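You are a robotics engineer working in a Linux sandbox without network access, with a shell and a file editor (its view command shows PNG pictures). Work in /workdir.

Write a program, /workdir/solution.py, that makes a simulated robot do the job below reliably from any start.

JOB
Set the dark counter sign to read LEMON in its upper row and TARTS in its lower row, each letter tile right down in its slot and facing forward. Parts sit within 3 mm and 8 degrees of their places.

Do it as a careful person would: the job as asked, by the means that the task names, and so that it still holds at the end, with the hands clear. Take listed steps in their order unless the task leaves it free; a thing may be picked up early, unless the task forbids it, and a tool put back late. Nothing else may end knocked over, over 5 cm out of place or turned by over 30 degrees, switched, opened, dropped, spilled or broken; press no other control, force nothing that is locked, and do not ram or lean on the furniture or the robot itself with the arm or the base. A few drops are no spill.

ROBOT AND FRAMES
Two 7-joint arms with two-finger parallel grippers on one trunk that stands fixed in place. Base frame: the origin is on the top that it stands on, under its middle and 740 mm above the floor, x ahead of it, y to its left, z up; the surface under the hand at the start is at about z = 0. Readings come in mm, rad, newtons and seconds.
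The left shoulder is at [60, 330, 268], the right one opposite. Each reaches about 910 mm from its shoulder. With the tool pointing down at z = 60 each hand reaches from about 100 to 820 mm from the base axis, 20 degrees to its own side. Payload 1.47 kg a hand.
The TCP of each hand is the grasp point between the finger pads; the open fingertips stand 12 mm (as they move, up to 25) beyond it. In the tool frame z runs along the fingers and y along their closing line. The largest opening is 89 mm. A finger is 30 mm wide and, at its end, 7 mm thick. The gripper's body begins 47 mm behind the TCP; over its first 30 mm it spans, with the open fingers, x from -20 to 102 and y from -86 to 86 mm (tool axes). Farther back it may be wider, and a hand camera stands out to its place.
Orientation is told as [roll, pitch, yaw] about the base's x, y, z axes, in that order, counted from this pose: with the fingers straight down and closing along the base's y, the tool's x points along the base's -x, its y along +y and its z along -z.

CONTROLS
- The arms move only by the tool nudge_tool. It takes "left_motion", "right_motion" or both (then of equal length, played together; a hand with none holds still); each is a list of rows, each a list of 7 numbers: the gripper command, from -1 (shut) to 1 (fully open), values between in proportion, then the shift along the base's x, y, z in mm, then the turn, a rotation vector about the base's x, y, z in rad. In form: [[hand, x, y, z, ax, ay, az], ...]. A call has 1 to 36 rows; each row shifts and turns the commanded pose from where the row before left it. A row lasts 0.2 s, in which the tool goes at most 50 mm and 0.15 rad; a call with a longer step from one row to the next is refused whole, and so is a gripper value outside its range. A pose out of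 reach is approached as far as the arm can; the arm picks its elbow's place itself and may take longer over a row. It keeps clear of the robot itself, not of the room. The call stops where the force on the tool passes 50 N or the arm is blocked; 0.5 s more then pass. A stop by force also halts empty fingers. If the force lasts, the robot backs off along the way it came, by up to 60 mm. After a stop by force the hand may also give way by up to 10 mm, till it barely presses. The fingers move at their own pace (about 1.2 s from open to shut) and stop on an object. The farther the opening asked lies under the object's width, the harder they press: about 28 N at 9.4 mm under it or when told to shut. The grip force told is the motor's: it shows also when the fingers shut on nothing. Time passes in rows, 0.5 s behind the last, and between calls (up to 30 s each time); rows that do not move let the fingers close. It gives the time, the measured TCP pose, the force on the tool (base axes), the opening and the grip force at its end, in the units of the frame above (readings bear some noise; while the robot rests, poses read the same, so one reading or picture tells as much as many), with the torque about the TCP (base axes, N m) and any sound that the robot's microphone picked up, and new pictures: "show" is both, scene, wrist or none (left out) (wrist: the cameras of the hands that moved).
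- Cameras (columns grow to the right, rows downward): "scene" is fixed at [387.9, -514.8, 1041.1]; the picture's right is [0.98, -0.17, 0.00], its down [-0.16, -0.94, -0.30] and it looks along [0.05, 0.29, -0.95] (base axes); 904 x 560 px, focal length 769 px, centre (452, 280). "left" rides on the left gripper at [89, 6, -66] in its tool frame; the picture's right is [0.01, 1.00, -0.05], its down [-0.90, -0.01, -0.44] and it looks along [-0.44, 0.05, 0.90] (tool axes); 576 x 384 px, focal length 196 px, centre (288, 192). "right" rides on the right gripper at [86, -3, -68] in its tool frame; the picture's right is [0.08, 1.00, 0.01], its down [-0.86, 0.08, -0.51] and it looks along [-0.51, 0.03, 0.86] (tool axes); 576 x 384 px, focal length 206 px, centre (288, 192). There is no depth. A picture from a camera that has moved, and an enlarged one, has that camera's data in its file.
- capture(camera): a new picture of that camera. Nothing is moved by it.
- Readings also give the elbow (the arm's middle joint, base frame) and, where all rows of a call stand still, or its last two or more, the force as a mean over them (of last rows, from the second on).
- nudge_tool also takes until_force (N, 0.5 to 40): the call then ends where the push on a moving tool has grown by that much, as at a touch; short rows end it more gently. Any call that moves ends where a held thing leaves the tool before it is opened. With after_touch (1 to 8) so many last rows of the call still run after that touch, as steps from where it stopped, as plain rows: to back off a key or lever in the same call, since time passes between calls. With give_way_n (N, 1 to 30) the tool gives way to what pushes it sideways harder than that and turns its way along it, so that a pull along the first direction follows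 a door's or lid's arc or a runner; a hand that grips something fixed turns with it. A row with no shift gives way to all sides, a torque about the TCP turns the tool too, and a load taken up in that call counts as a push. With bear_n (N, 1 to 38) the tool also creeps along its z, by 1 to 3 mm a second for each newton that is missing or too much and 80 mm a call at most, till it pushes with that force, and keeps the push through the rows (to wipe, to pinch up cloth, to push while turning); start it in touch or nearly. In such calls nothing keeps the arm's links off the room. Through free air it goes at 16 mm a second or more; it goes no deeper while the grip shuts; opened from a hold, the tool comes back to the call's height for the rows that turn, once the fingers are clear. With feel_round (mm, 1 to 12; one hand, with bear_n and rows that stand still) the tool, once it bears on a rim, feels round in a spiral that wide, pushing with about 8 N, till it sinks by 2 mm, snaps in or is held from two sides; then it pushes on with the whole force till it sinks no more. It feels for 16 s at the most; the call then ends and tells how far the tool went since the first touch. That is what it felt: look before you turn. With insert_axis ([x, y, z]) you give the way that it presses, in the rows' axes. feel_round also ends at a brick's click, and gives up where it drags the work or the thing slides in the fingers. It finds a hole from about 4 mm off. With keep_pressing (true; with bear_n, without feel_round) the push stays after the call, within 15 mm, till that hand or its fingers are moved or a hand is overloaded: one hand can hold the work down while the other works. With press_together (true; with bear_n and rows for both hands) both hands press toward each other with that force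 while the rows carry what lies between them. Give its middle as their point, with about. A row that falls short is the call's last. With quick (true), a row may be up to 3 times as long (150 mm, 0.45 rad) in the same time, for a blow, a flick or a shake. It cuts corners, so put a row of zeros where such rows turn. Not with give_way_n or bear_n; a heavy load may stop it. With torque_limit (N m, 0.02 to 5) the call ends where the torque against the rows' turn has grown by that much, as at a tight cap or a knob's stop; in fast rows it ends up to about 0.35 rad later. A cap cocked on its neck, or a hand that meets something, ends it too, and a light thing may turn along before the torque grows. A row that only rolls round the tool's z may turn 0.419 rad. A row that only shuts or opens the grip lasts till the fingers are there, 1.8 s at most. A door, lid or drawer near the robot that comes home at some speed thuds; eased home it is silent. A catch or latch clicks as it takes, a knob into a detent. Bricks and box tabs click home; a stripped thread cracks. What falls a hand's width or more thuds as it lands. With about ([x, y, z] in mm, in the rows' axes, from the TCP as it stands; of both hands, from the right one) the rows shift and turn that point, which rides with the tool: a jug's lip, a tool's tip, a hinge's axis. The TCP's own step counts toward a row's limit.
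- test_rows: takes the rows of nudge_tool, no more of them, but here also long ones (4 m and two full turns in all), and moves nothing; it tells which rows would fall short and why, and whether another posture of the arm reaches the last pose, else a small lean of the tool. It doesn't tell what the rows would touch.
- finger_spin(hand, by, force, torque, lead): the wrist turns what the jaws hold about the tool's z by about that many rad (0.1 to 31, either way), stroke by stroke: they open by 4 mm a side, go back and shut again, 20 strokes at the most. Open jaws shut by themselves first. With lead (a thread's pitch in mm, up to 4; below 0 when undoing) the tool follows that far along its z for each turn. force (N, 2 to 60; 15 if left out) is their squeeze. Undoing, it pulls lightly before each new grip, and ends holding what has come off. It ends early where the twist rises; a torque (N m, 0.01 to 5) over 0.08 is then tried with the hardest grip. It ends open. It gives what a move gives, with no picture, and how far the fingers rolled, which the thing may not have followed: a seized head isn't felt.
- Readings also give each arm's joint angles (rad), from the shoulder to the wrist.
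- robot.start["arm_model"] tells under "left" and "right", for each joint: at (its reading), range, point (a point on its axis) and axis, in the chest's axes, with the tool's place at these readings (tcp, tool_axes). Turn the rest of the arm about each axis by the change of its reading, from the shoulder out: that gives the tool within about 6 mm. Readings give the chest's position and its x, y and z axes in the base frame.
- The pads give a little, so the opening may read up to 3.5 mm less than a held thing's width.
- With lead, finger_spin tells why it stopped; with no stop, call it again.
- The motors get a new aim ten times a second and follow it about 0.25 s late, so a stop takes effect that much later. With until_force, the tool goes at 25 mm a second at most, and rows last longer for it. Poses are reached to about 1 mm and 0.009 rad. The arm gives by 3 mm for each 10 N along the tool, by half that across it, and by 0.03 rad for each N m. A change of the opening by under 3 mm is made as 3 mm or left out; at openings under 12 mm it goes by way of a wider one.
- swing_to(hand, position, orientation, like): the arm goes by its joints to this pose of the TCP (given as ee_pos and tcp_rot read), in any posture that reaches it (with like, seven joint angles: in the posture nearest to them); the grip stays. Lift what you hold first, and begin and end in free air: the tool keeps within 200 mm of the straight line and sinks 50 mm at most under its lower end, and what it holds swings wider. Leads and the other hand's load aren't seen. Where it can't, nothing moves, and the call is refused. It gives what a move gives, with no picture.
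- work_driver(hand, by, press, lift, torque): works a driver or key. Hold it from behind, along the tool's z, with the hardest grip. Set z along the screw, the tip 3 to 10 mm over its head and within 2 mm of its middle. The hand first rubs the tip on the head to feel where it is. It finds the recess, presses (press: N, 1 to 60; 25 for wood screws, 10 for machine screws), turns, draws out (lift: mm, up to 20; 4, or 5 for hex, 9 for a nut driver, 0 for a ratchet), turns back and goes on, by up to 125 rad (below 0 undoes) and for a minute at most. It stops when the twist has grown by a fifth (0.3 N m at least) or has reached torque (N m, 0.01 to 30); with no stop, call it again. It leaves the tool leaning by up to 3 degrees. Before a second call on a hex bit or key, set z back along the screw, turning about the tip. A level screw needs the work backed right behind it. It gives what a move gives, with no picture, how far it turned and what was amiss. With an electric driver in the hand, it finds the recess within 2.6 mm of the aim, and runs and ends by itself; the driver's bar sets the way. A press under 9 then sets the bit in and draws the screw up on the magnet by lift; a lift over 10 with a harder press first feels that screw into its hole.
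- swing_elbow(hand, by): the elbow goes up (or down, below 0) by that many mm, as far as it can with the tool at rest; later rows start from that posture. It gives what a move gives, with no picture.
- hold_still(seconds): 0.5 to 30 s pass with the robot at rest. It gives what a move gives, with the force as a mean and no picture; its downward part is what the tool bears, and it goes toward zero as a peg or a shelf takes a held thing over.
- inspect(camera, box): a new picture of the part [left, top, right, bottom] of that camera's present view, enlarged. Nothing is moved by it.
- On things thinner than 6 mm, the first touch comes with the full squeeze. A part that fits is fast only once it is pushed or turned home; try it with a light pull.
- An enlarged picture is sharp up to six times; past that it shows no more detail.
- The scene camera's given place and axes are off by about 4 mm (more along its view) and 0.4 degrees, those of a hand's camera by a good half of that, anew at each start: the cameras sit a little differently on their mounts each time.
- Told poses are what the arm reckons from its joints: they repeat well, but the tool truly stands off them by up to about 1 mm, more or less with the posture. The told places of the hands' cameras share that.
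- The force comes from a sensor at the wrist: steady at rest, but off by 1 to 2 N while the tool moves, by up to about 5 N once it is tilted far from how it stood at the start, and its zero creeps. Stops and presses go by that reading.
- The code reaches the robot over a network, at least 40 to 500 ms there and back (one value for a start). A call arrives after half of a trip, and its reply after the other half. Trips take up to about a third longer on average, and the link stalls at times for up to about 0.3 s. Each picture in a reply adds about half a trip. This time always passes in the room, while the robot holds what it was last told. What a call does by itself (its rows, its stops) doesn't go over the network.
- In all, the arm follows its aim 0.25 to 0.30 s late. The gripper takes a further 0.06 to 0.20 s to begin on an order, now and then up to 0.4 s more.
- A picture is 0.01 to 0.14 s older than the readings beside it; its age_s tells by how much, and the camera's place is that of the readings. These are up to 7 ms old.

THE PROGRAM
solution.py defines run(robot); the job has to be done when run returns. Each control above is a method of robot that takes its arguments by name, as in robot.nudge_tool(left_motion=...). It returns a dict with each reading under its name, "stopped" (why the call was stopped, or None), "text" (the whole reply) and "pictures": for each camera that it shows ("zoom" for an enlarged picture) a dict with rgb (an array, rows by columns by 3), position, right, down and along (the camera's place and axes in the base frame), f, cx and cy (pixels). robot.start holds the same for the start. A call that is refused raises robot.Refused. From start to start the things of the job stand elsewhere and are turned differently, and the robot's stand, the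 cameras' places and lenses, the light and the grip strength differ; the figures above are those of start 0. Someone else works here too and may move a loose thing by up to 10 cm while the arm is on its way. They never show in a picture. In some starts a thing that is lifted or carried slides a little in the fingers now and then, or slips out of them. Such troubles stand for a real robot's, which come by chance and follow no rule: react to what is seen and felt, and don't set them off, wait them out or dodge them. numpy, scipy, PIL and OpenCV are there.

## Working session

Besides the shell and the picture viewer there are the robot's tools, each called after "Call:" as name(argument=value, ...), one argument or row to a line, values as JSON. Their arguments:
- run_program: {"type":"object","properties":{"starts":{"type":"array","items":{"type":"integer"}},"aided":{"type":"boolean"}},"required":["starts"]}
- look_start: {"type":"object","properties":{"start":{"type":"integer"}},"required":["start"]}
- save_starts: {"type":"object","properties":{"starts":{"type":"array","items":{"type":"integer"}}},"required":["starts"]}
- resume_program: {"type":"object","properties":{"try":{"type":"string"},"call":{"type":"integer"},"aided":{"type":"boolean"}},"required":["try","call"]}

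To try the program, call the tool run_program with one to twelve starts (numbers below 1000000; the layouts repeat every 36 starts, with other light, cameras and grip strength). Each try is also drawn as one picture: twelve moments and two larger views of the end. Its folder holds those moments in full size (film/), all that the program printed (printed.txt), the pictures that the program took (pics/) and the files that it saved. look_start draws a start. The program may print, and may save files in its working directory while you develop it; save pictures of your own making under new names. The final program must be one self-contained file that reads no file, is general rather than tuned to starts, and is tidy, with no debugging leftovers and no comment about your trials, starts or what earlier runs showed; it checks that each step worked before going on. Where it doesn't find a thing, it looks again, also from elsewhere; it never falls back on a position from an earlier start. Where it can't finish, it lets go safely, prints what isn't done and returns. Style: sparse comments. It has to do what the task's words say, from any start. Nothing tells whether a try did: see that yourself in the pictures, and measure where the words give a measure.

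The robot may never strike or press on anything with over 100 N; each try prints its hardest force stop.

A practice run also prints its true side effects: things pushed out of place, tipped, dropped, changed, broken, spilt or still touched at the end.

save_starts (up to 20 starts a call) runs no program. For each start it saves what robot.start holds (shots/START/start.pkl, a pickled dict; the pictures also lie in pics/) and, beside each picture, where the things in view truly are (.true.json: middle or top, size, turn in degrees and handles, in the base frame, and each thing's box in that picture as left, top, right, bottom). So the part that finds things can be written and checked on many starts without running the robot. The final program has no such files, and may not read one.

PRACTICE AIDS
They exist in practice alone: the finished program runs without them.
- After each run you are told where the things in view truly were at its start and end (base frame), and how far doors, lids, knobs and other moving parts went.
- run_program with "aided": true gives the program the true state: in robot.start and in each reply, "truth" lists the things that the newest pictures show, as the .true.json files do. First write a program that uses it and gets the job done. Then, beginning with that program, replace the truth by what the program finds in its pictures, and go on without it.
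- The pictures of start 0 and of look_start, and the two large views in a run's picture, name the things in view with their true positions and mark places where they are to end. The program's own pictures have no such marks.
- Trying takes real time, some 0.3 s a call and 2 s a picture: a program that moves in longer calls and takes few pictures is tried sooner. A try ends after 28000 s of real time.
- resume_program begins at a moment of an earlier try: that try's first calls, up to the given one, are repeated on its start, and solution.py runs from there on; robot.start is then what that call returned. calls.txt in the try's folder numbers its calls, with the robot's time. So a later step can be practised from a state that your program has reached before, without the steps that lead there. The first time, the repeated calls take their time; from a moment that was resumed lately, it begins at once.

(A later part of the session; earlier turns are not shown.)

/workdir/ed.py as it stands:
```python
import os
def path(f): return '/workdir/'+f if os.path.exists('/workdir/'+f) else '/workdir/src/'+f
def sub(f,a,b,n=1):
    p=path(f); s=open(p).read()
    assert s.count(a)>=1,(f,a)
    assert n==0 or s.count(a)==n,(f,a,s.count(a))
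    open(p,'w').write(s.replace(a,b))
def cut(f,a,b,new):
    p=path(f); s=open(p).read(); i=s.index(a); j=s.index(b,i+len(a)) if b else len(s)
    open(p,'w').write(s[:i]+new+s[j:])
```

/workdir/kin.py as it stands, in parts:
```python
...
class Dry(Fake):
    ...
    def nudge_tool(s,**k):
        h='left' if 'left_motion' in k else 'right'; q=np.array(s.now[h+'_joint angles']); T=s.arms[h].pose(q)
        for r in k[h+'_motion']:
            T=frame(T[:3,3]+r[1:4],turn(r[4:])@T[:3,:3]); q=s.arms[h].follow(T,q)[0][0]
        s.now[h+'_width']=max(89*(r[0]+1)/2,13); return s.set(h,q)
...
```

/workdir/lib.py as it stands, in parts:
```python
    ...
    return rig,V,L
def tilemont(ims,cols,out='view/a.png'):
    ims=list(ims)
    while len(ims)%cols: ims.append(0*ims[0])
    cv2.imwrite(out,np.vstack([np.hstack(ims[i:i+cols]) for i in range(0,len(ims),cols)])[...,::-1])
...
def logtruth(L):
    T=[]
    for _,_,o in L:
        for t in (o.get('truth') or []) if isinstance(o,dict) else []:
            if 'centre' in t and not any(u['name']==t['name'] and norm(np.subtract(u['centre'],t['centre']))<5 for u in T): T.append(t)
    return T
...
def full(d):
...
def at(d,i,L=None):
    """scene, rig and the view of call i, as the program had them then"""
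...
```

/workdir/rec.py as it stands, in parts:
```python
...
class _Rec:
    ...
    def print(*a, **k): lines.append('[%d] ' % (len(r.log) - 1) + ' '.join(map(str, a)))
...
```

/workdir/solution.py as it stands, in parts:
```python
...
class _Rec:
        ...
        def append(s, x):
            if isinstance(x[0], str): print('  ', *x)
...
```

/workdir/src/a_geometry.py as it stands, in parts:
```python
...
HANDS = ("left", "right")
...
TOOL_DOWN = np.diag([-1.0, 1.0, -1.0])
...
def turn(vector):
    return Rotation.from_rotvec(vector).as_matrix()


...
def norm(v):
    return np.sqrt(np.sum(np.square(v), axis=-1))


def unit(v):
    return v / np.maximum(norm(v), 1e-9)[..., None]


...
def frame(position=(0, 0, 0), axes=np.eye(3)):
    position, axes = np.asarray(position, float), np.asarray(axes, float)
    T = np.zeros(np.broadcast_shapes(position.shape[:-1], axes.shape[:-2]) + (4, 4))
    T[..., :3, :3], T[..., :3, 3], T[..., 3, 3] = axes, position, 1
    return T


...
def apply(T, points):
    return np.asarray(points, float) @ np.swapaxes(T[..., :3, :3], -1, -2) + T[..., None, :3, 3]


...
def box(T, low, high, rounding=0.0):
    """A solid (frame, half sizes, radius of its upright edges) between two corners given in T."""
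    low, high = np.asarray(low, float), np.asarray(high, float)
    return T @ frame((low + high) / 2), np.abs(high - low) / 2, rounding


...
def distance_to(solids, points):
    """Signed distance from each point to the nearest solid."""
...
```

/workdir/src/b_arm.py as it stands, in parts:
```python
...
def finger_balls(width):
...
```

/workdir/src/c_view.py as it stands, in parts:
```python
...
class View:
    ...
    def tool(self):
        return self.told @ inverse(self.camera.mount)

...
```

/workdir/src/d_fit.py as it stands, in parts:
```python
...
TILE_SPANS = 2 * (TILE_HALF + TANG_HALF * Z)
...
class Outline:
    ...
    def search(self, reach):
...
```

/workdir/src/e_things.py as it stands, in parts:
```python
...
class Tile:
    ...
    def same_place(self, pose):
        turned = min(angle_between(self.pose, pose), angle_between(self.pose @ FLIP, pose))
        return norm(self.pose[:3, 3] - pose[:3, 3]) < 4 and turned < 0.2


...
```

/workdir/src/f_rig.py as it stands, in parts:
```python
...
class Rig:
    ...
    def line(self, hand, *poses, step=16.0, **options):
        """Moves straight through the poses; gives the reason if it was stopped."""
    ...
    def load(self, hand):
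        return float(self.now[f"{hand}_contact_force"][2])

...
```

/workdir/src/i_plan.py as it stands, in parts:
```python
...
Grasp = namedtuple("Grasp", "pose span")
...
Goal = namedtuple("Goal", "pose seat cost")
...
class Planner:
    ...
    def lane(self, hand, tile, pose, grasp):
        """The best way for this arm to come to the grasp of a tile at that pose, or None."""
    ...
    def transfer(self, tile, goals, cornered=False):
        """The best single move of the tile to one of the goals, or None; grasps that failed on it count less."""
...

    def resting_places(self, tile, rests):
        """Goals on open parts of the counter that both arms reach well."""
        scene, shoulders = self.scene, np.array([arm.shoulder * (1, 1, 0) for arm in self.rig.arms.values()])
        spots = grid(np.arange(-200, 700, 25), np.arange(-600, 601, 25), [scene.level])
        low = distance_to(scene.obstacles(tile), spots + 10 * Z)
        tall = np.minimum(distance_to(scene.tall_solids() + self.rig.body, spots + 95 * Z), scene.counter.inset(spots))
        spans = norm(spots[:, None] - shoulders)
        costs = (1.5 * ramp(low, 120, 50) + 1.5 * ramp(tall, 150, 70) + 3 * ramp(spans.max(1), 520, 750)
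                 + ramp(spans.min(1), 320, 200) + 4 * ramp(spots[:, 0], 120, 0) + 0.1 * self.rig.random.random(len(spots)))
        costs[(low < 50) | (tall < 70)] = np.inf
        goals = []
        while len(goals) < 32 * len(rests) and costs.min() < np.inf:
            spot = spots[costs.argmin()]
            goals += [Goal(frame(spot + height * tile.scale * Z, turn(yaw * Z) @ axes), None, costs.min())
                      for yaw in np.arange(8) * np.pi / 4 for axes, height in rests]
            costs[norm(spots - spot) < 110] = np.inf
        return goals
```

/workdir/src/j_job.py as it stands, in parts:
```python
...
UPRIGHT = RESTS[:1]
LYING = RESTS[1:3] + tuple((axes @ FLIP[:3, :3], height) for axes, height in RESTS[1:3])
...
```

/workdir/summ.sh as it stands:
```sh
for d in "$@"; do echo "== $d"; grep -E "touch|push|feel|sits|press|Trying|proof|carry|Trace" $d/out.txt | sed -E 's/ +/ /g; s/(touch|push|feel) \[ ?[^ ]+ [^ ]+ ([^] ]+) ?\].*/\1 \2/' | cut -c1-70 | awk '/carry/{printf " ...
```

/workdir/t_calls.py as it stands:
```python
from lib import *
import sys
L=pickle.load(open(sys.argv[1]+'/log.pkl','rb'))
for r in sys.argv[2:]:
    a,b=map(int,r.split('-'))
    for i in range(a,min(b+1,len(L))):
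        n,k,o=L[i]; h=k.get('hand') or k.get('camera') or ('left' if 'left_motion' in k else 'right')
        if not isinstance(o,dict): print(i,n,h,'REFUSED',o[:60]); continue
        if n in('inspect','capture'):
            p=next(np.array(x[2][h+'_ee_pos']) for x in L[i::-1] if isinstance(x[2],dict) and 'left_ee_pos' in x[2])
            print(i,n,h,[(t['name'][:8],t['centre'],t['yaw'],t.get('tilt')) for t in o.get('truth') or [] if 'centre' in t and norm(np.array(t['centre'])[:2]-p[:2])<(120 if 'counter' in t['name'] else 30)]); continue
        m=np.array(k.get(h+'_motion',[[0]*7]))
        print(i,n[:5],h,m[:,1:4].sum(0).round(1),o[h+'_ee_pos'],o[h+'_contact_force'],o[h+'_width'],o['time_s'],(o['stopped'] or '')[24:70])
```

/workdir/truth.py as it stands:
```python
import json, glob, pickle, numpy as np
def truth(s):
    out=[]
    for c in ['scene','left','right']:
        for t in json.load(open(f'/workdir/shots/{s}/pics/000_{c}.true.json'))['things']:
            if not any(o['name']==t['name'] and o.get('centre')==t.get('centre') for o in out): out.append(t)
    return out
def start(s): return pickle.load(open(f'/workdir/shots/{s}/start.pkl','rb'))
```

```bash
cd /workdir && export OMP_NUM_THREADS=1 OPENBLAS_NUM_THREADS=1; cp -r src src_bak3; cat > /tmp/e.py <<'E'
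from ed import *
sub('src/i_plan.py','''    def resting_places(self, tile, rests):''','''    def can_right(self, tile, pose):
        """Whether a hand could lean in over the head of the tile lying there, as it must to stand it up."""
        down = -pose[2, :3]
        if abs(down[2]) > 0.1:
            return True
        along, span = unit(down - Z), tile.scale * TILE_SPANS[np.abs(down[:2]).argmin()]
        grasps = [Grasp(frame(-25 * along - 8 * down, np.c_[np.cross(axis, along), axis, along]), span)
                  for axis in np.outer((1, -1), unit(np.cross(down, Z)))]
        return any(self.lane(hand, tile, pose, grasp) for grasp in grasps for hand in HANDS)

    def resting_places(self, tile, rests):''')
sub('src/i_plan.py','''            goals += [Goal(frame(spot + height * tile.scale * Z, turn(yaw * Z) @ axes), None, costs.min())
                      for yaw in np.arange(8) * np.pi / 4 for axes, height in rests]
''','''            poses = [frame(spot + height * tile.scale * Z, turn(yaw * Z) @ axes)
                     for yaw in np.arange(8) * np.pi / 4 for axes, height in rests]
            goals += [Goal(pose, None, costs.min() + 3 * (not self.can_right(tile, pose)))
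                      for pose in poses if not tile.same_place(pose)]
''')
E
PYTHONPATH=. python3 /tmp/e.py; cat > /tmp/a.py <<'E'
exec(open('lib.py').read())
import time
d='runs/024_start11'
st,sc,rig,v=at(d,242)
t=min(sc.tiles,key=lambda t:norm(t.pose[:3,3]-(275,-150,0)))
pl=st.planner
t0=time.time();goals=pl.resting_places(t,LYING);print(time.time()-t0)
print(np.array([g.cost for g in goals]).round(1))
m=pl.transfer(t,goals);print(m.hand,m.goal.pose,time.time()-t0)
t.pose=m.goal.pose
m=pl.transfer(t,pl.resting_places(t,UPRIGHT));print(m.hand,m.goal.pose,m.grasp,time.time()-t0)
E
python3 /tmp/a.py; sh summ.sh runs/024_start20 | cut -c1-600; python3 t_calls.py runs/024_start20 100-109; python3 t_self.py runs/024_start20 | head -20
```

```text
9.715606212615967
[3.6 0.6 3.6 0.6 3.6 3.6 0.6 3.6 0.6 3.6 3.6 3.6 3.6 3.6 0.6 0.6 0.6 0.6 0.6 3.6 0.6 3.6 0.6 0.6 0.6 0.6 3.6 0.6 3.6 0.6 3.8 0.8 3.8 0.8 3.8 3.8 3.8 3.8 0.8 3.8 0.8 3.8
 0.8 3.8 0.8 3.8 0.8 0.8 0.8 0.8 0.8 0.8 0.8 0.8 0.8 0.8 0.8 0.8 3.8 0.8 3.8 0.8 4.  4.  4.  4.  1.  4.  1.  4.  1.  4.  1.  4.  1.  1.  1.  1.  4.  1.  4.  1.  4.  1.
 4.  1.  4.  4.  4.  4.  4.  4.  4.  4.  1.7 1.7 1.7 1.7 4.7 1.7 4.7 1.7 1.7 1.7 1.7 1.7 4.7 4.7 4.7 4.7 4.7 1.7 4.7 1.7 1.7 4.7 1.7 4.7 1.7 4.7 1.7 4.7 1.7 1.7 1.7 1.7
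 5.4 5.4 5.4 5.4 5.4 5.4 5.4 5.4 5.4 5.4 5.4 5.4 2.4 5.4 2.4 5.4 2.4 5.4 2.4 5.4 2.4 2.4 2.4 2.4 5.4 2.4 5.4 2.4 5.4 2.4 5.4 2.4]
right [[  -0.      0.     -1.    275.  ]
 [  -1.     -0.      0.   -150.  ]
 [  -0.      1.      0.     -1.15]
 [   0.      0.      0.      1.  ]] 13.916358470916748
left [[  -0.      1.      0.    275.  ]
 [  -1.     -0.      0.   -150.  ]
 [   0.      0.      1.     24.44]
 [   0.      0.      0.      1.  ]] Grasp(pose=array([[ 0.  ,  1.  ,  0.  ,  0.  ],
       [ 0.71,  0.  , -0.71, 23.06],
       [-0.71,  0.  , -0.71, 15.06],
       [ 0.  ,  0.  ,  0.  ,  1.  ]]), span=np.float64(34.12361259018831)) 16.10762643814087
== runs/024_start20

[107]S ! a move ended early: the arm fell short
[181]S ! a move ended early: the arm fell short
[238]S ! a move ended early: the arm fell short
[295]S ! a move ended early: the arm fell short
[356]T touch 7.5 push -0.1 sits 3.54 2.5 2.3 press 2.4 press 2.3 press 2.4 press 2.4
[423]T touch 10.6 push 1.9 press 2.4 press 2.5 press 2.3 press 2.3
[477]A touch 9.5 push 2.1 press 2.9 press 2.9 press 2.9 press 2.8 ! a tile does not stand at its height in the sign press 3.1 press 2.8 press 2.8 press 2.9 ! a tile does not stand at its height in the sign press 2.7 press 2.7 press 2.5 press 2.5
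[702]R touch 9.3 push 1.2 sits 3.62 1.0 0.6
[733]E touch 8.8 push 1.3 sits 3.55 0.5 -0.6
[763]L touch 9.6 push 7.2 feel 0.9 sits 3.35 4.8 2.3 press 2.0 press 1.8 press 1.9 press 2.1
[821]N touch 8.9 push 0.3 sits 3.84 1.0 1.7
[853]M touch 8.1 push -0.1 sits 3.61 0.8 2.3
[883]O touch 9.1 push 0.9 sits 3.53 1.2 2.9 ! no tile is found for S
[981]S ! a move ended early: the arm fell short ! no tile is found for S ! no tile is found for S ! no tile is found for S
[1053]None ! a stand is not seen where it was press 2.3 press 2.3 press 2.2 press 2.4 press 2.3 press 2.3 press 2.4 press 2.3 press 2.0 press 1.9 press 1.9 press 1.9 press 1.9 press 1.9 press 1.9 press 2.0 ! no tile is found for NS ! no tile is found for LENS press 2.3 press 2.3 press 2.2 press 2.2 press 2.1 press 1.9 press 1.9 press 2.0 ! no tile is found for LS press 2.2 press 2.2 press 2.2 press 2.2
[1318]None ! no free way for the arm
100 swing right [0 0 0] [338.6, -283.4, 220.3] [-0.2, 0.3, 0.2] 22.8 153.2 
101 inspect right []
102 inspect right []
103 swing right [0 0 0] [337.3, -254.4, 279.9] [0.1, -0.4, 0.1] 22.8 155.4 
104 inspect right [('counter ', [259.0, -187.0, 24.0], -42.0, 0)]
105 inspect right [('counter ', [259.0, -187.0, 24.0], -42.0, 0)]
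106 swing left [0 0 0] [229.7, 454.5, 256.2] [-0.3, -0.3, -0.4] 23.2 158.9 
107 inspect left []
108 swing right [0 0 0] [32.9, -531.8, 183.2] [0.6, -0.4, 0.4] 22.8 170.6 
109 nudge right [0. 0. 0.] [33.2, -531.8, 183.1] [0.5, -0.4, 0.4] 44.1 171.9 
024_start20 113 (row 7: the arm would meet the robot's body; short by 4.0 mm and 0.0 rad) ('fing', 'ownbase') 17
024_start20 186 (row 4: the arm would meet the robot's body; short by 3.0 mm and 0.0 rad) ('fing', 'ownbase') 17
024_start20 243 (row 7: the arm would meet the robot's body; short by 4.0 mm and 0.0 rad) ('fing', 'ownbase') 16
024_start20 300 (row 6: the arm would meet the robot's body; short by 5.0 mm and 0.0 rad) ('fing', 'ownbase') 25
024_start20 302 (row 1: the arm would meet the robot's body; short by 4.0 mm and 0.0 rad) ('fing', 'ownbase') 25
024_start20 987 (row 1: the arm would meet the robot's body; short by 4.0 mm and 0.0 rad) ('fing', 'ownbase') 24
('fore', 'mast') [20, 24, 46]; ('fore', 'ownbase') [102]; ('fore', 'otherbase') [102]; ('fore', 'otherarm') [77, 82, 112]; ('wrist', 'mast') [20, 21, 22]; ('wrist', 'ownbase') [81, 82, 84]; ('wrist', 'otherbase') [49, 55, 96]; ('wrist', 'otherarm') [38, 39, 40]; ('wrist', 'upper') [39, 40, 49]; ('palm', 'mast') [21, 25, 27]; ('palm', 'ownbase') [41, 42, 43]; ('palm', 'otherbase') [50, 54, 61]; ('palm', 'otherarm') [36, 37, 38]; ('palm', 'upper') [42, 51, 52]; ('cam', 'mast') [15, 16, 32]; ('cam', 'ownbase') [40, 41, 44]; ('cam', 'otherbase') [52, 59, 87]; ('cam', 'otherarm') [36, 44, 50]; ('cam', 'upper') [47, 56, 70]; ('fing', 'mast') [21, 22, 27]; ('fing', 'ownbase') [16, 17, 24]; ('fing', 'otherbase') [46, 47, 51]; ('fing', 'otherarm') [28, 33, 35]; ('fing', 'upper') [37, 64, 68]; 
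```

```bash
cd /workdir && export OMP_NUM_THREADS=1 OPENBLAS_NUM_THREADS=1; cat > /tmp/a.py <<'E'
exec(open('lib.py').read())
d='runs/024_start20'
L=pickle.load(open(d+'/log.pkl','rb'))
for i in (113,186,243,300,302,987):
    o=L[i][2]
    axes = Rotation.from_euler("xyz", o["right_tcp_rot"]).as_matrix() @ TOOL_DOWN
    print(i,o['right_ee_pos'],o['right_width'],'x',axes[:,0],'y',axes[:,1],'z',axes[:,2], 'r',norm(np.array(o['right_ee_pos'][:2])-(60,-330)), np.sum(L[i][1]['right_motion'],0)[1:4])
print(L[113][2]['text'])
print(L[0][2]['arm_model']['right']['point'][0])
print([t for t in logtruth(L) if t['name']=='letter s'])
E
python3 /tmp/a.py; ls exp; cat rec.py | head -70
```

```text
113 [78.9, -433.4, 72.4] 44.1 x [-0.29 -0.65 -0.7 ] y [-0.91  0.41  0.  ] z [ 0.29  0.64 -0.71] r 105.1131295319476 [ 10.31  22.26 -43.1 ]
186 [78.7, -433.8, 75.1] 44.1 x [-0.32 -0.63 -0.71] y [-0.89  0.45 -0.  ] z [ 0.32  0.63 -0.71] r 105.47099127248214 [ 12.74  25.93 -42.91]
243 [78.9, -433.2, 72.0] 44.1 x [-0.3  -0.64 -0.71] y [-0.9   0.43  0.  ] z [ 0.3   0.64 -0.71] r 104.91639528691404 [ 11.57  23.51 -43.05]
300 [112.9, -421.7, 93.0] 22.8 x [ 0.77 -0.39 -0.51] y [-0.45 -0.89 -0.01] z [-0.45  0.24 -0.86] r 105.86453608267502 [-13.14   6.92 -25.27]
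302 [113.0, -421.8, 93.1] 22.8 x [ 0.77 -0.39 -0.51] y [-0.45 -0.89 -0.01] z [-0.45  0.24 -0.86] r 106.00113206942652 [-11.54   5.57 -37.69]
987 [112.2, -422.4, 88.0] 23.2 x [ 0.77 -0.39 -0.51] y [-0.45 -0.9   0.  ] z [-0.45  0.22 -0.86] r 106.12539752575722 [-11.37   5.12 -37.58]
time_s: 181.2
left_ee_pos: [230.1, 454.4, 256.6]
left_tcp_rot: [0.208, -0.22, 2.36]
left_contact_force: [-0.2, -0.1, -0.2]
left_torque: [0.03, -0.02, 0.0]
left_width: 23.2
left_grasp_force: 0.0
left_joint angles: [-0.407, -0.71, -0.047, 2.536, -0.162, 1.588, -1.178]
left_elbow: [-80.1, 271.9, 524.1]
right_ee_pos: [78.9, -433.4, 72.4]
right_tcp_rot: [0.005, -0.778, 1.145]
right_contact_force: [0.1, -0.5, 0.5]
right_torque: [-0.03, 0.03, 0.03]
right_width: 44.1
right_grasp_force: 0.0
right_joint angles: [-0.583, -0.745, -1.356, 2.868, -0.429, 1.356, 0.723]
right_elbow: [-127.0, -268.1, 491.2]
right hand out of reach, approached as far as the arm can: row 7 (row 7: the arm would meet the robot's body; short by 4.0 mm and 0.0 rad)
right joints allow a turn about the tool's z of: [0.0, -1.047]
chest position: [0.1, -0.1, 268.0]
chest axes: [[1.0, 0.0, 0.0], [0.0, 1.0, 0.0], [0.0, 0.0, 1.0]]
[60.0, -330.0, 0.0]
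[]
collect.py
feel.py
kin.py
push.py
read.py
swing.py


# ---- development recorder
_run = run
class _Rec:
    def __init__(s, robot):
        s._r = robot; s.setter = None; s.states = {}; s.log = []; s.start = robot.start; s.Refused = robot.Refused; s._add('start', {}, robot.start)
    def _add(s, name, k, o):
        if isinstance(o, dict):
            o = dict(o); o['pictures'] = {c: {**p, 'rgb': cv2.imencode('.png', np.asarray(p['rgb']))[1]} for c, p in o.get('pictures', {}).items()}
        s.log.append((name, k, o))
        if s.setter and name in ('inspect', 'capture'): s.states[len(s.log) - 1] = _state(s.setter)
    def __getattr__(s, name):
        def f(**k):
            try: o = getattr(s._r, name)(**k)
            except s._r.Refused as e:
                s._add(name, k, str(e)); raise
            s._add(name, k, o); return o
        return f
def _state(S):
    scene, rig = S.scene, S.rig
    return dict(tiles=[(t.pose,t.letter,t.seat and (scene.racks().index(t.seat.rack),*t.seat[1:])) for t in scene.tiles],racks=[r.pose for r in scene.racks()],card=scene.card and (scene.card.pose,scene.card.scale),clutter=scene.clutter,level=scene.level,scale=scene.scale,counter=vars(scene.counter),errors={h:rig.cameras[h].error for h in HANDS},grey={h:c.to_grey for h,c in rig.cameras.items()},held={h:t and t.pose for h,t in rig.held.items()})
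def run(robot):
    import pickle, time, traceback, builtins
    global print
    r = _Rec(robot); t = time.time(); lines = []
    def print(*a, **k): lines.append('[%d] ' % (len(r.log) - 1) + ' '.join(map(str, a)))
    class D:
        def append(s, x):
            if isinstance(x[0], str): print('  ', *x)
    globals()['DEBUG'] = D()
    _S = Setter.__init__
    def init(s, robot): _S(s, robot); r.setter = s
    Setter.__init__ = init
    try: _run(r)
    except Exception: print(traceback.format_exc())
    pickle.dump(r.log, open('log.pkl', 'wb')); r.states[len(r.log)] = _state(r.setter); pickle.dump(r.states, open('states.pkl', 'wb'))
    print('calls', len(r.log), 'pics', sum(len(o['pictures']) for _, _, o in r.log if isinstance(o, dict)), 'real %.0f' % (time.time() - t), 'cpu %.0f' % time.process_time(), 'MB', __import__('resource').getrusage(0).ru_maxrss // 1024)
    open('out.txt', 'w').write('\n'.join(lines) + '\n'); builtins.print('\n'.join(l[:150] if 'Traceback' not in l else l[-400:] for l in lines if not any(w in l for w in (']    ', 'carry', 'calibrated')))[-900:])
```

```bash
cd /workdir && cat > exp/keep.py <<'E'
import numpy as np, re
from scipy.spatial.transform import Rotation as R
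def run(robot):
    out=[]
    p0=np.array(robot.start['right_ee_pos'])
    for name,c,ths in (('own',(60,-330),(-120,-70,0,60)),('mast',(0,0),(40,0,-45,-90,-130)),('other',(60,330),(-30,-80))):
        for th in ths:
            u=np.array([np.cos(np.radians(th)),np.sin(np.radians(th)),0])
            for z in (15,70,150):
                for lean in (0,35,65):
                  for roll in (0,90):
                    p=np.r_[c,z]+190*u
                    yaw=(np.radians(th+roll)+np.pi+np.pi)%(2*np.pi)-np.pi   # camera outward
                    if yaw<-1.0: yaw+=2*np.pi
                    tilt=np.cross([0,0,1],u)*np.radians(lean)
                    rows=[[-0.5,*((p-p0)*(1,1,0)+60*u),0,0,yaw],[-0.5,*(-60*u+(p-p0)*(0,0,1)),*tilt]]+[[-0.5,*(-5*u),0,0,0]]*30
                    try: t=robot.test_rows(right_motion=[[float(v) for v in r] for r in rows])['text']
                    except robot.Refused as e: t='REF '+str(e)
                    out.append((name,th,z,lean,roll,t))
    import pickle; pickle.dump(out,open('keep.pkl','wb'))
    print(out[0]); print(out[3])
E
cp exp/keep.py solution.py
```

```text
(no output)
```

Call:
run_program(
  starts=[0],
  aided=true,
)

```text
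start 0: the program ran to its end; ended at 39 s after 198 calls; force stops 0; side effects: none; picture: runs/025_start0/film.png
truly, at the start (base frame, mm): counter sign middle [434.0, -139.0, 25.0], turned 134.0 degrees; letter t tile middle [629.0, -504.0, 26.0], turned 93.0 degrees; letter a tile middle [643.0, -225.0, 66.0], turned 129.0 degrees; letter r tile middle [170.0, -108.0, 66.0], turned 104.0 degrees; letter t tile middle [536.0, -409.0, 26.0], turned -122.0 degrees; letter s tile middle [442.0, -366.0, 26.0], turned -29.0 degrees; letter l tile middle [148.0, -24.0, 66.0], turned 105.0 degrees; letter e tile middle [99.0, -37.0, 38.0], turned 105.0 degrees; letter m tile middle [696.0, -294.0, 66.0], turned 129.0 degrees; letter o tile middle [110.0, -79.0, 38.0], turned 104.0 degrees; letter n tile middle [290.0, -158.0, 26.0], turned -60.0 degrees; sign card middle [666.0, -77.0, 94.0], turned -48.0 degrees; letter c tile middle [159.0, -66.0, 66.0], turned -75.0 degrees; letter h tile middle [181.0, -150.0, 66.0], turned -75.0 degrees; letter p tile middle [669.0, -259.0, 66.0], turned -52.0 degrees; letter block middle [138.0, -94.0, 25.0], turned -75.0 degrees
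truly, at the end (base frame, mm): counter sign middle [434.0, -139.0, 25.0], turned 134.0 degrees; letter t tile middle [629.0, -504.0, 26.0], turned 93.0 degrees; letter a tile middle [643.0, -225.0, 66.0], turned 129.0 degrees; letter r tile middle [170.0, -108.0, 66.0], turned 104.0 degrees; letter t tile middle [536.0, -409.0, 26.0], turned -122.0 degrees; letter s tile middle [442.0, -366.0, 26.0], turned -29.0 degrees; letter l tile middle [148.0, -24.0, 66.0], turned 105.0 degrees; letter e tile middle [99.0, -37.0, 38.0], turned 105.0 degrees; letter m tile middle [696.0, -294.0, 66.0], turned 129.0 degrees; letter o tile middle [110.0, -79.0, 38.0], turned 104.0 degrees; letter n tile middle [290.0, -158.0, 26.0], turned -60.0 degrees; sign card middle [666.0, -77.0, 94.0], turned -48.0 degrees; letter c tile middle [159.0, -66.0, 66.0], turned -75.0 degrees; letter h tile middle [181.0, -150.0, 66.0], turned -75.0 degrees; letter p tile middle [669.0, -259.0, 66.0], turned -52.0 degrees; letter block middle [138.0, -94.0, 25.0], turned -75.0 degrees
('own', -120, 15, 0, 0, "right hand would fall short: row 4, 5, 6, 7, 8, 9, 10, 11, 12, 13, 14, 15, 16, 17, 18, 19, 20, 21, 22, 23, 24, 25, 26, 27, 28, 29, 30, 31, 32 (row 4: the arm would meet the robot's body; short by 3.0 mm and 0.0 rad; no clear posture reaches the last pose from here)")
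('own', -120, 15, 35, 90, "right hand would fall short: row 16, 17, 18, 19, 20, 21, 22, 23, 24, 25, 26, 27, 28, 29, 30, 31, 32 (row 16: the arm would meet the robot's body; short by 7.0 mm and 0.0 rad; no clear posture reaches the last pose from here)")
```

```bash
cd /workdir && cat > /tmp/a.py <<'E'
import pickle,re,collections
O=pickle.load(open('runs/025_start0/keep.pkl','rb'))
T=collections.defaultdict(list)
for name,th,z,lean,roll,t in O:
    m=re.search(r'\(row (\d+): ([^;]*); short by ([\d.]+) mm and ([\d.]+)',t)
    if not m: s=t[:10]
    else:
        k=int(m[1]); r=190-5*(k-2)+float(m[3]); s=('%4.0f'%r if k>2 else ' r%d '%k)+('b' if 'body' in m[2] else 'j' if 'joint' in m[2] else '?')
        if 'body' not in m[2] and 'joint' not in m[2]: print(m[2])
    T[name,th,z].append(s)
for k,v in T.items(): print(k,*v)
E
python3 /tmp/a.py | uniq
```

```text
the arm would meet the other arm
('own', -120, 15)  183b  180b   81b  127b   74b  111b
('own', -120, 70)  159j  159j   95b  127b   92b   96b
('own', -120, 150)  125b  148b   73b  112b   71b   94b
('own', -70, 15)  178b  180b   73b  123b   65b  106b
('own', -70, 70)  160j  159j   86b  122b   84b  102b
('own', -70, 150)  131b  151b   77b  118b   75b   99b
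('own', 0, 15)  180b  178b   73b  136b   66b  117b
('own', 0, 70)  160j  160j   87b  133b   85b  106b
('own', 0, 150)  125b  153b   77b  119b   74b   95b
('own', 60, 15)  r2 b  r2 b   74b  r2 b   67b  r2 b
('own', 60, 70)  160j  r2 b   88b  r2 b   86b  r2 b
('own', 60, 150)  129b  r2 b   75b  r2 b   72b  r2 b
('mast', 40, 15)  r1 ?  r1 b  r1 ?  r1 b  r1 ?  r1 b
('mast', 40, 70)  r1 ?  r1 b  r1 ?  r1 b  r1 ?  r1 b
('mast', 40, 150)  r1 ?  r1 b  r1 ?  r1 b  r1 ?  r1 b
('mast', 0, 15)   79b  121b every row   105b  r2 ?  r2 ?
('mast', 0, 70)   62b   97b every row    83b  r2 ?  r2 ?
('mast', 0, 150) every row    76b  r2 ?  r2 ?  r2 ?  r2 ?
('mast', -45, 15)   86b  119b every row   104b every row    65b
('mast', -45, 70)   64b   99b  164b  164b every row    49b
('mast', -45, 150)   48b   77b every row    54b  109b every row 
('mast', -90, 15)  r1 b  r1 b  r1 b  r1 b  r1 b  r1 b
('mast', -90, 70)  r1 b  r1 b  r1 b  r1 b  r1 b  r1 b
('mast', -90, 150)  r1 b  r1 b  r1 b  r1 b  r1 b  r1 b
('mast', -130, 15)  r1 b  r1 b  r1 b  r1 b  r1 b  r1 b
('mast', -130, 70)  r1 b  r1 b  r1 b  r1 b  r1 b  r1 b
('mast', -130, 150)  r1 b  r1 b  r1 b  r1 b  r1 b  r1 b
('other', -30, 15)  r1 ?  r1 ?  r1 ?  r1 ?  r1 ?  r1 ?
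('other', -30, 70)  r1 ?  r1 ?  r1 ?  r1 ?  r1 ?  r1 ?
('other', -30, 150)  r1 ?  r1 ?  r1 ?  r1 ?  r1 ?  r1 ?
('other', -80, 15)  133?  156b   70?  119b   62b  102b
('other', -80, 70)  158?  158?   84b  119b   82b   96b
('other', -80, 150)  165?  166?   90?  123?   70b   99b
```

```bash
cd /workdir && export OMP_NUM_THREADS=1 OPENBLAS_NUM_THREADS=1; cat > /tmp/a.py <<'E'
exec(open('lib.py').read())
import re,collections
st,sc,rig,v=at('runs/024_start20',107)
L=st.L
O=pickle.load(open('runs/025_start0/keep.pkl','rb'))
def gaps(T):
    out=[]
    for b in (finger_balls(89),rig.palm['right']):
        c=apply(T,b[:,:3]); g=np.array([distance_to([s],c)-b[:,3] for s in rig.body]); k=np.unravel_index(g.argmin(),g.shape)
        out.append('%5.1f s%d z%3.0f'%(g.min(),k[0],c[k[1],2]))
    return out
for name,th,z,lean,roll,t in O:
    m=re.search(r'\(row (\d+): ([^;]*); short by ([\d.]+) mm and ([\d.]+)',t)
    if m and 'body' in m[2] and int(m[1])>2 and (name!='own' or th in(-70,-120)):
        r=190-5*(int(m[1])-2)+float(m[3]); c=dict(own=(60,-330),mast=(0,0),other=(60,330))[name]
        u=np.array([np.cos(np.radians(th)),np.sin(np.radians(th)),0])
        T=frame(np.r_[c,z]+r*u,turn(np.cross(Z,u)*np.radians(lean))@turn(np.radians(th+roll+180)*Z)@TOOL_DOWN)
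        T2=frame(np.r_[c,z]+r*u,turn(np.cross(Z,u)*np.radians(lean))@turn(((np.radians(th+roll)+2*np.pi)%(2*np.pi)-np.pi)*Z)@TOOL_DOWN)
        print(name,th,z,lean,roll,r,gaps(T2))
for i in (113,186,243,300,302,987):
    rig.now=L[i][2]; print(i,gaps(rig.tool('right')))
E
python3 /tmp/a.py
```

```text
own -120 15 0 0 183.0 [' 53.4 s12 z  3', ' 68.0 s10 z123']
own -120 15 0 90 180.0 [' 26.2 s12 z  3', ' 68.8 s12 z 79']
own -120 15 35 0 81.0 [' -5.5 s12 z -3', ' 25.7 s10 z115']
own -120 15 35 90 127.0 [' 23.2 s11 z 35', ' 66.5 s10 z 86']
own -120 15 65 0 74.0 [' -5.7 s12 z -3', ' 21.9 s12 z 42']
own -120 15 65 90 111.0 [' 25.9 s12 z-31', ' 55.3 s12 z 32']
own -120 70 35 0 95.0 [' 15.7 s13 z 69', ' 39.7 s10 z170']
own -120 70 35 90 127.0 [' 30.9 s10 z 90', ' 66.5 s10 z141']
own -120 70 65 0 92.0 [' 18.9 s13 z 72', ' 71.5 s13 z 97']
own -120 70 65 90 96.0 [' 16.1 s10 z110', ' 69.4 s10 z126']
own -120 150 0 0 125.0 [' 70.8 s10 z138', ' 18.6 s10 z240']
own -120 150 0 90 148.0 [' 14.3 s10 z220', ' 45.0 s10 z214']
own -120 150 35 0 73.0 [' 22.2 s10 z149', ' 30.6 s10 z250']
own -120 150 35 90 112.0 [' 15.9 s10 z170', ' 51.7 s10 z221']
own -120 150 65 0 71.0 [' 22.1 s10 z158', ' 58.4 s10 z177']
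own -120 150 65 90 94.0 [' 14.1 s10 z190', ' 67.4 s10 z206']
own -70 15 0 0 178.0 [' 63.5 s12 z  3', ' 62.9 s10 z123']
own -70 15 0 90 180.0 [' 36.9 s12 z 19', ' 75.2 s12 z 79']
own -70 15 35 0 73.0 [' -5.5 s12 z -3', ' 17.6 s10 z115']
own -70 15 35 90 123.0 [' 20.6 s11 z 35', ' 62.4 s10 z 86']
own -70 15 65 0 65.0 [' -5.7 s12 z -3', ' 25.0 s12 z 42']
own -70 15 65 90 106.0 [' 26.0 s10 z 55', ' 62.8 s12 z 32']
own -70 70 35 0 86.0 [' 32.6 s10 z 69', ' 30.6 s10 z170']
own -70 70 35 90 122.0 [' 25.9 s10 z 90', ' 61.4 s10 z141']
own -70 70 65 0 84.0 [' 32.5 s10 z 78', ' 71.3 s10 z 97']
own -70 70 65 90 102.0 [' 22.0 s10 z110', ' 75.4 s10 z126']
own -70 150 0 0 131.0 [' 76.3 s10 z138', ' 23.4 s10 z240']
own -70 150 0 90 151.0 [' 17.1 s10 z220', ' 47.9 s10 z214']
own -70 150 35 0 77.0 [' 25.3 s10 z149', ' 33.6 s10 z250']
own -70 150 35 90 118.0 [' 21.9 s10 z170', ' 57.6 s10 z221']
own -70 150 65 0 75.0 [' 25.2 s10 z158', ' 62.3 s10 z177']
own -70 150 65 90 99.0 [' 19.0 s10 z190', ' 72.4 s10 z206']
mast 0 15 0 0 79.0 [' 18.7 s2 z 96', '-28.0 s2 z105']
mast 0 15 0 90 121.0 ['-18.9 s2 z 96', ' -7.0 s2 z105']
mast 0 15 35 90 105.0 [' -7.9 s2 z 96', ' 18.5 s2 z 86']
mast 0 70 0 0 62.0 [' 16.0 s2 z105', ' -6.1 s4 z160']
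mast 0 70 0 90 97.0 ['-17.5 s2 z 98', '  0.0 s2 z134']
mast 0 70 35 90 83.0 ['-14.9 s2 z100', ' 12.6 s2 z141']
mast 0 150 0 90 76.0 ['  1.6 s4 z220', ' 30.6 s4 z214']
mast -45 15 0 0 86.0 [' 15.5 s2 z 96', '-21.0 s2 z105']
mast -45 15 0 90 119.0 ['-13.7 s1 z 75', '  8.6 s2 z105']
mast -45 15 35 90 104.0 ['  2.0 s0 z 35', ' 31.4 s2 z 86']
mast -45 15 65 90 65.0 ['-15.8 s1 z 55', ' 29.1 s2 z 71']
mast -45 70 0 0 64.0 [' -6.6 s2 z 90', ' -8.2 s4 z160']
mast -45 70 0 90 99.0 [' -8.7 s2 z113', '  7.1 s2 z134']
mast -45 70 35 0 164.0 [' 77.0 s10 z128', ' 92.7 s12 z 80']
mast -45 70 35 90 164.0 [' 48.7 s2 z 89', ' 84.2 s10 z158']
mast -45 70 65 90 49.0 [' -5.3 s2 z106', ' 18.0 s2 z126']
mast -45 150 0 0 48.0 [' 26.6 s2 z141', ' -4.0 s4 z240']
mast -45 150 0 90 77.0 ['  1.8 s4 z210', ' 25.0 s4 z214']
mast -45 150 35 90 54.0 [' -0.7 s4 z169', ' 44.7 s4 z221']
mast -45 150 65 0 109.0 [' 41.8 s2 z132', ' 94.7 s2 z177']
other -80 15 0 90 156.0 [' 21.6 s6 z 85', ' 52.9 s6 z 79']
other -80 15 35 90 119.0 [' 18.4 s7 z 35', ' 58.4 s6 z 86']
other -80 15 65 0 62.0 [' -5.7 s8 z -3', ' 29.9 s8 z 42']
other -80 15 65 90 102.0 [' 22.0 s6 z 55', ' 53.1 s2 z 56']
other -80 70 35 0 84.0 [' 30.9 s6 z 69', ' 28.6 s6 z170']
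other -80 70 35 90 119.0 [' 22.9 s6 z 90', ' 58.4 s6 z141']
other -80 70 65 0 82.0 [' 30.8 s6 z 78', ' 67.8 s2 z123']
other -80 70 65 90 96.0 [' 16.0 s6 z110', ' 53.8 s2 z111']
other -80 150 65 0 70.0 [' 21.3 s6 z158', ' 57.3 s6 z177']
other -80 150 65 90 99.0 [' 19.0 s6 z190', ' 72.4 s6 z206']
113 [' 20.0 s10 z 74', ' 62.0 s10 z168']
186 [' 18.3 s10 z 77', ' 62.0 s10 z171']
243 [' 18.9 s10 z 74', ' 62.1 s10 z167']
300 [' 22.0 s10 z 91', ' 42.2 s10 z193']
302 [' 22.1 s10 z 91', ' 42.3 s10 z193']
987 [' 21.3 s10 z 85', ' 41.4 s10 z188']
```

```bash
cd /workdir && cat > exp/keep.py <<'E'
import numpy as np, re
from scipy.spatial.transform import Rotation as R
def run(robot):
    out=[]
    p0=np.array(robot.start['right_ee_pos'])
    for g,n in ((1,60),(-0.5,600)):
        robot.nudge_tool(right_motion=[[g,0,0,0,0,0,0]])
        rnd=np.random.default_rng(0)
        for k in range(n):
            th=rnd.uniform(-130,30); z=rnd.uniform(15,150); lean=rnd.uniform(10,75); roll=rnd.uniform(-180,180); way=rnd.uniform(-50,50)
            u=np.array([np.cos(np.radians(th)),np.sin(np.radians(th)),0]); w=R.from_rotvec([0,0,np.radians(way)]).apply(u)
            p=np.r_[60,-330,z]+190*u
            yaw=(np.radians(th+roll)+np.pi+np.pi)%(2*np.pi)-np.pi
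            if yaw<-0.6: yaw+=2*np.pi
            tilt=np.cross([0,0,1],w)*np.radians(lean)
            rows=[[g,*((p-p0)*(1,1,0)+60*u),0,0,yaw],[g,*(-60*u+(p-p0)*(0,0,1)),*tilt]]+[[g,*(-4*u),0,0,0]]*34
            try: t=robot.test_rows(right_motion=[[float(v) for v in r] for r in rows])['text']
            except robot.Refused as e: t='REF '+str(e)
            out.append((g,th,z,p,u,yaw,tilt,t))
    import pickle; pickle.dump(out,open('keep.pkl','wb'))
E
cp exp/keep.py solution.py
```

```text
(no output)
```

Call:
run_program(
  starts=[0],
  aided=true,
)

```text
start 0: the program ran to its end; ended at 131 s after 662 calls; force stops 0; side effects: none; picture: runs/026_start0/film.png
truly, at the start (base frame, mm): counter sign middle [434.0, -139.0, 25.0], turned 134.0 degrees; letter t tile middle [629.0, -504.0, 26.0], turned 93.0 degrees; letter a tile middle [643.0, -225.0, 66.0], turned 129.0 degrees; letter r tile middle [170.0, -108.0, 66.0], turned 104.0 degrees; letter t tile middle [536.0, -409.0, 26.0], turned -122.0 degrees; letter s tile middle [442.0, -366.0, 26.0], turned -29.0 degrees; letter l tile middle [148.0, -24.0, 66.0], turned 105.0 degrees; letter e tile middle [99.0, -37.0, 38.0], turned 105.0 degrees; letter m tile middle [696.0, -294.0, 66.0], turned 129.0 degrees; letter o tile middle [110.0, -79.0, 38.0], turned 104.0 degrees; letter n tile middle [290.0, -158.0, 26.0], turned -60.0 degrees; sign card middle [666.0, -77.0, 94.0], turned -48.0 degrees; letter c tile middle [159.0, -66.0, 66.0], turned -75.0 degrees; letter h tile middle [181.0, -150.0, 66.0], turned -75.0 degrees; letter p tile middle [669.0, -259.0, 66.0], turned -52.0 degrees; letter block middle [138.0, -94.0, 25.0], turned -75.0 degrees
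truly, at the end (base frame, mm): counter sign middle [434.0, -139.0, 25.0], turned 134.0 degrees; letter t tile middle [629.0, -504.0, 26.0], turned 93.0 degrees; letter a tile middle [643.0, -225.0, 66.0], turned 129.0 degrees; letter r tile middle [170.0, -108.0, 66.0], turned 104.0 degrees; letter t tile middle [536.0, -409.0, 26.0], turned -122.0 degrees; letter s tile middle [442.0, -366.0, 26.0], turned -29.0 degrees; letter l tile middle [148.0, -24.0, 66.0], turned 105.0 degrees; letter e tile middle [99.0, -37.0, 38.0], turned 105.0 degrees; letter m tile middle [696.0, -294.0, 66.0], turned 129.0 degrees; letter o tile middle [110.0, -79.0, 38.0], turned 104.0 degrees; letter n tile middle [290.0, -158.0, 26.0], turned -60.0 degrees; sign card middle [666.0, -77.0, 94.0], turned -48.0 degrees; letter c tile middle [159.0, -66.0, 66.0], turned -75.0 degrees; letter h tile middle [181.0, -150.0, 66.0], turned -75.0 degrees; letter p tile middle [669.0, -259.0, 66.0], turned -52.0 degrees; letter block middle [138.0, -94.0, 25.0], turned -75.0 degrees
```

```bash
cd /workdir && export OMP_NUM_THREADS=1 OPENBLAS_NUM_THREADS=1; cat > /tmp/a.py <<'E'
exec(open('lib.py').read())
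import re,collections
from scipy.optimize import least_squares
O=pickle.load(open('runs/026_start0/keep.pkl','rb'))
print('same for both widths',np.mean([O[k][-1]==O[60+k][-1] for k in range(60)]))
Ts=[];rs={}
for j,(g,th,z,p,u,yaw,tilt,t) in enumerate(O):
    m=re.search(r'\(row (\d+): ([^;]*); short by ([\d.]+) mm and ([\d.]+)',t)
    if m and 'body' in m[2] and int(m[1])>3:
        r=190-4*(int(m[1])-2)+float(m[3]); rs[j]=r
        if g<0: Ts.append(frame(p+(r-190)*u,turn(tilt)@turn(yaw*Z)@TOOL_DOWN))
print([(rs.get(k),rs.get(k+60)) for k in range(30)])
Ts=np.array(Ts); print(len(Ts)); pickle.dump(Ts,open('/tmp/Ts.pkl','wb'))
st,sc,rig,v=at('runs/024_start20',107)
P=[box(frame((60,-330,0)),(-48,-48,-100),(48,48,400),48)]
def gap(b): return (distance_to(P,apply(Ts,b[:,:3]))-b[:,3]).min(1)
gp=gap(rig.palm['right'])
for w in (22,44,66,89):
    gf=gap(finger_balls(w)); k=gp>40
    print(w,np.percentile(gf[k],[0,5,25,50,75,95,100]))
import matplotlib; matplotlib.use('Agg')
E
python3 /tmp/a.py
```

```text
same for both widths 0.11666666666666667
[(165.0, 165.0), (111.0, 116.0), (69.0, 84.0), (107.0, 95.0), (109.0, 113.0), (89.0, 99.0), (141.0, 120.0), (87.0, 98.0), (120.0, 114.0), (117.0, 118.0), (95.0, 114.0), (114.0, 100.0), (110.0, None), (120.0, 115.0), (94.0, 107.0), (75.0, 97.0), (121.0, 117.0), (102.0, 106.0), (None, None), (None, None), (94.0, 109.0), (107.0, 114.0), (77.0, 87.0), (123.0, 110.0), (81.0, 101.0), (111.0, 97.0), (86.0, 108.0), (78.0, 101.0), (104.0, 106.0), (106.0, 112.0)]
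577
22 [  3.46  15.68  21.72  26.57  34.76  38.38 114.01]
44 [  2.38  10.65  18.07  23.96  30.34  38.51 113.98]
66 [ -3.25   6.77  16.06  22.78  29.84  42.21 115.03]
89 [ -5.05   4.55  15.51  24.45  34.73  50.   117.53]Traceback (most recent call last):
  File "/tmp/a.py", line 21, in <module>
    import matplotlib; matplotlib.use('Agg')
    ^^^^^^^^^^^^^^^^^
ModuleNotFoundError: No module named 'matplotlib'
```

```bash
cd /workdir && export OMP_NUM_THREADS=1 OPENBLAS_NUM_THREADS=1; cat > /tmp/a.py <<'E'
exec(open('lib.py').read())
from scipy.optimize import least_squares
Ts=pickle.load(open('/tmp/Ts.pkl','rb'))
st,sc,rig,v=at('runs/024_start20',107)
b=finger_balls(22); c=apply(Ts,b[:,:3]); d=c[...,:2]-(60,-330); r=norm(d)-b[:,3]; k=r.argmin(1); n=np.arange(len(Ts))
pb=rig.palm['right']; pr=(norm(apply(Ts,pb[:,:3])[...,:2]-(60,-330))-pb[:,3]).min(1)
rmin=r[n,k]; z=c[n,k,2]; th=np.degrees(np.arctan2(d[n,k,1],d[n,k,0]))
im=np.full((700,1400,3),255,'u1')
for a,zz,t,p in zip(rmin,z,th,pr):
    col=(0,0,0) if p>88 else (0,0,255)
    cv2.circle(im,(int((a-30)*8),int(690-zz*3)),2,col,-1); cv2.circle(im,(700+int((a-30)*8),int(200-t*3)),2,col,-1)
for x in range(40,120,10):
    for o in (0,700): cv2.line(im,(o+(x-30)*8,0),(o+(x-30)*8,700),(200,200,200)); cv2.putText(im,str(x),(o+(x-30)*8,12),0,.4,(0,0,0))
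for zz in range(0,220,20): cv2.putText(im,str(zz),(0,690-zz*3),0,.4,(0,0,0))
for t in range(-140,60,20): cv2.putText(im,str(t),(700,200-t*3),0,.4,(0,0,0))
cv2.imwrite('view/a.png',im)
E
python3 /tmp/a.py
```

```text
(no output)
```

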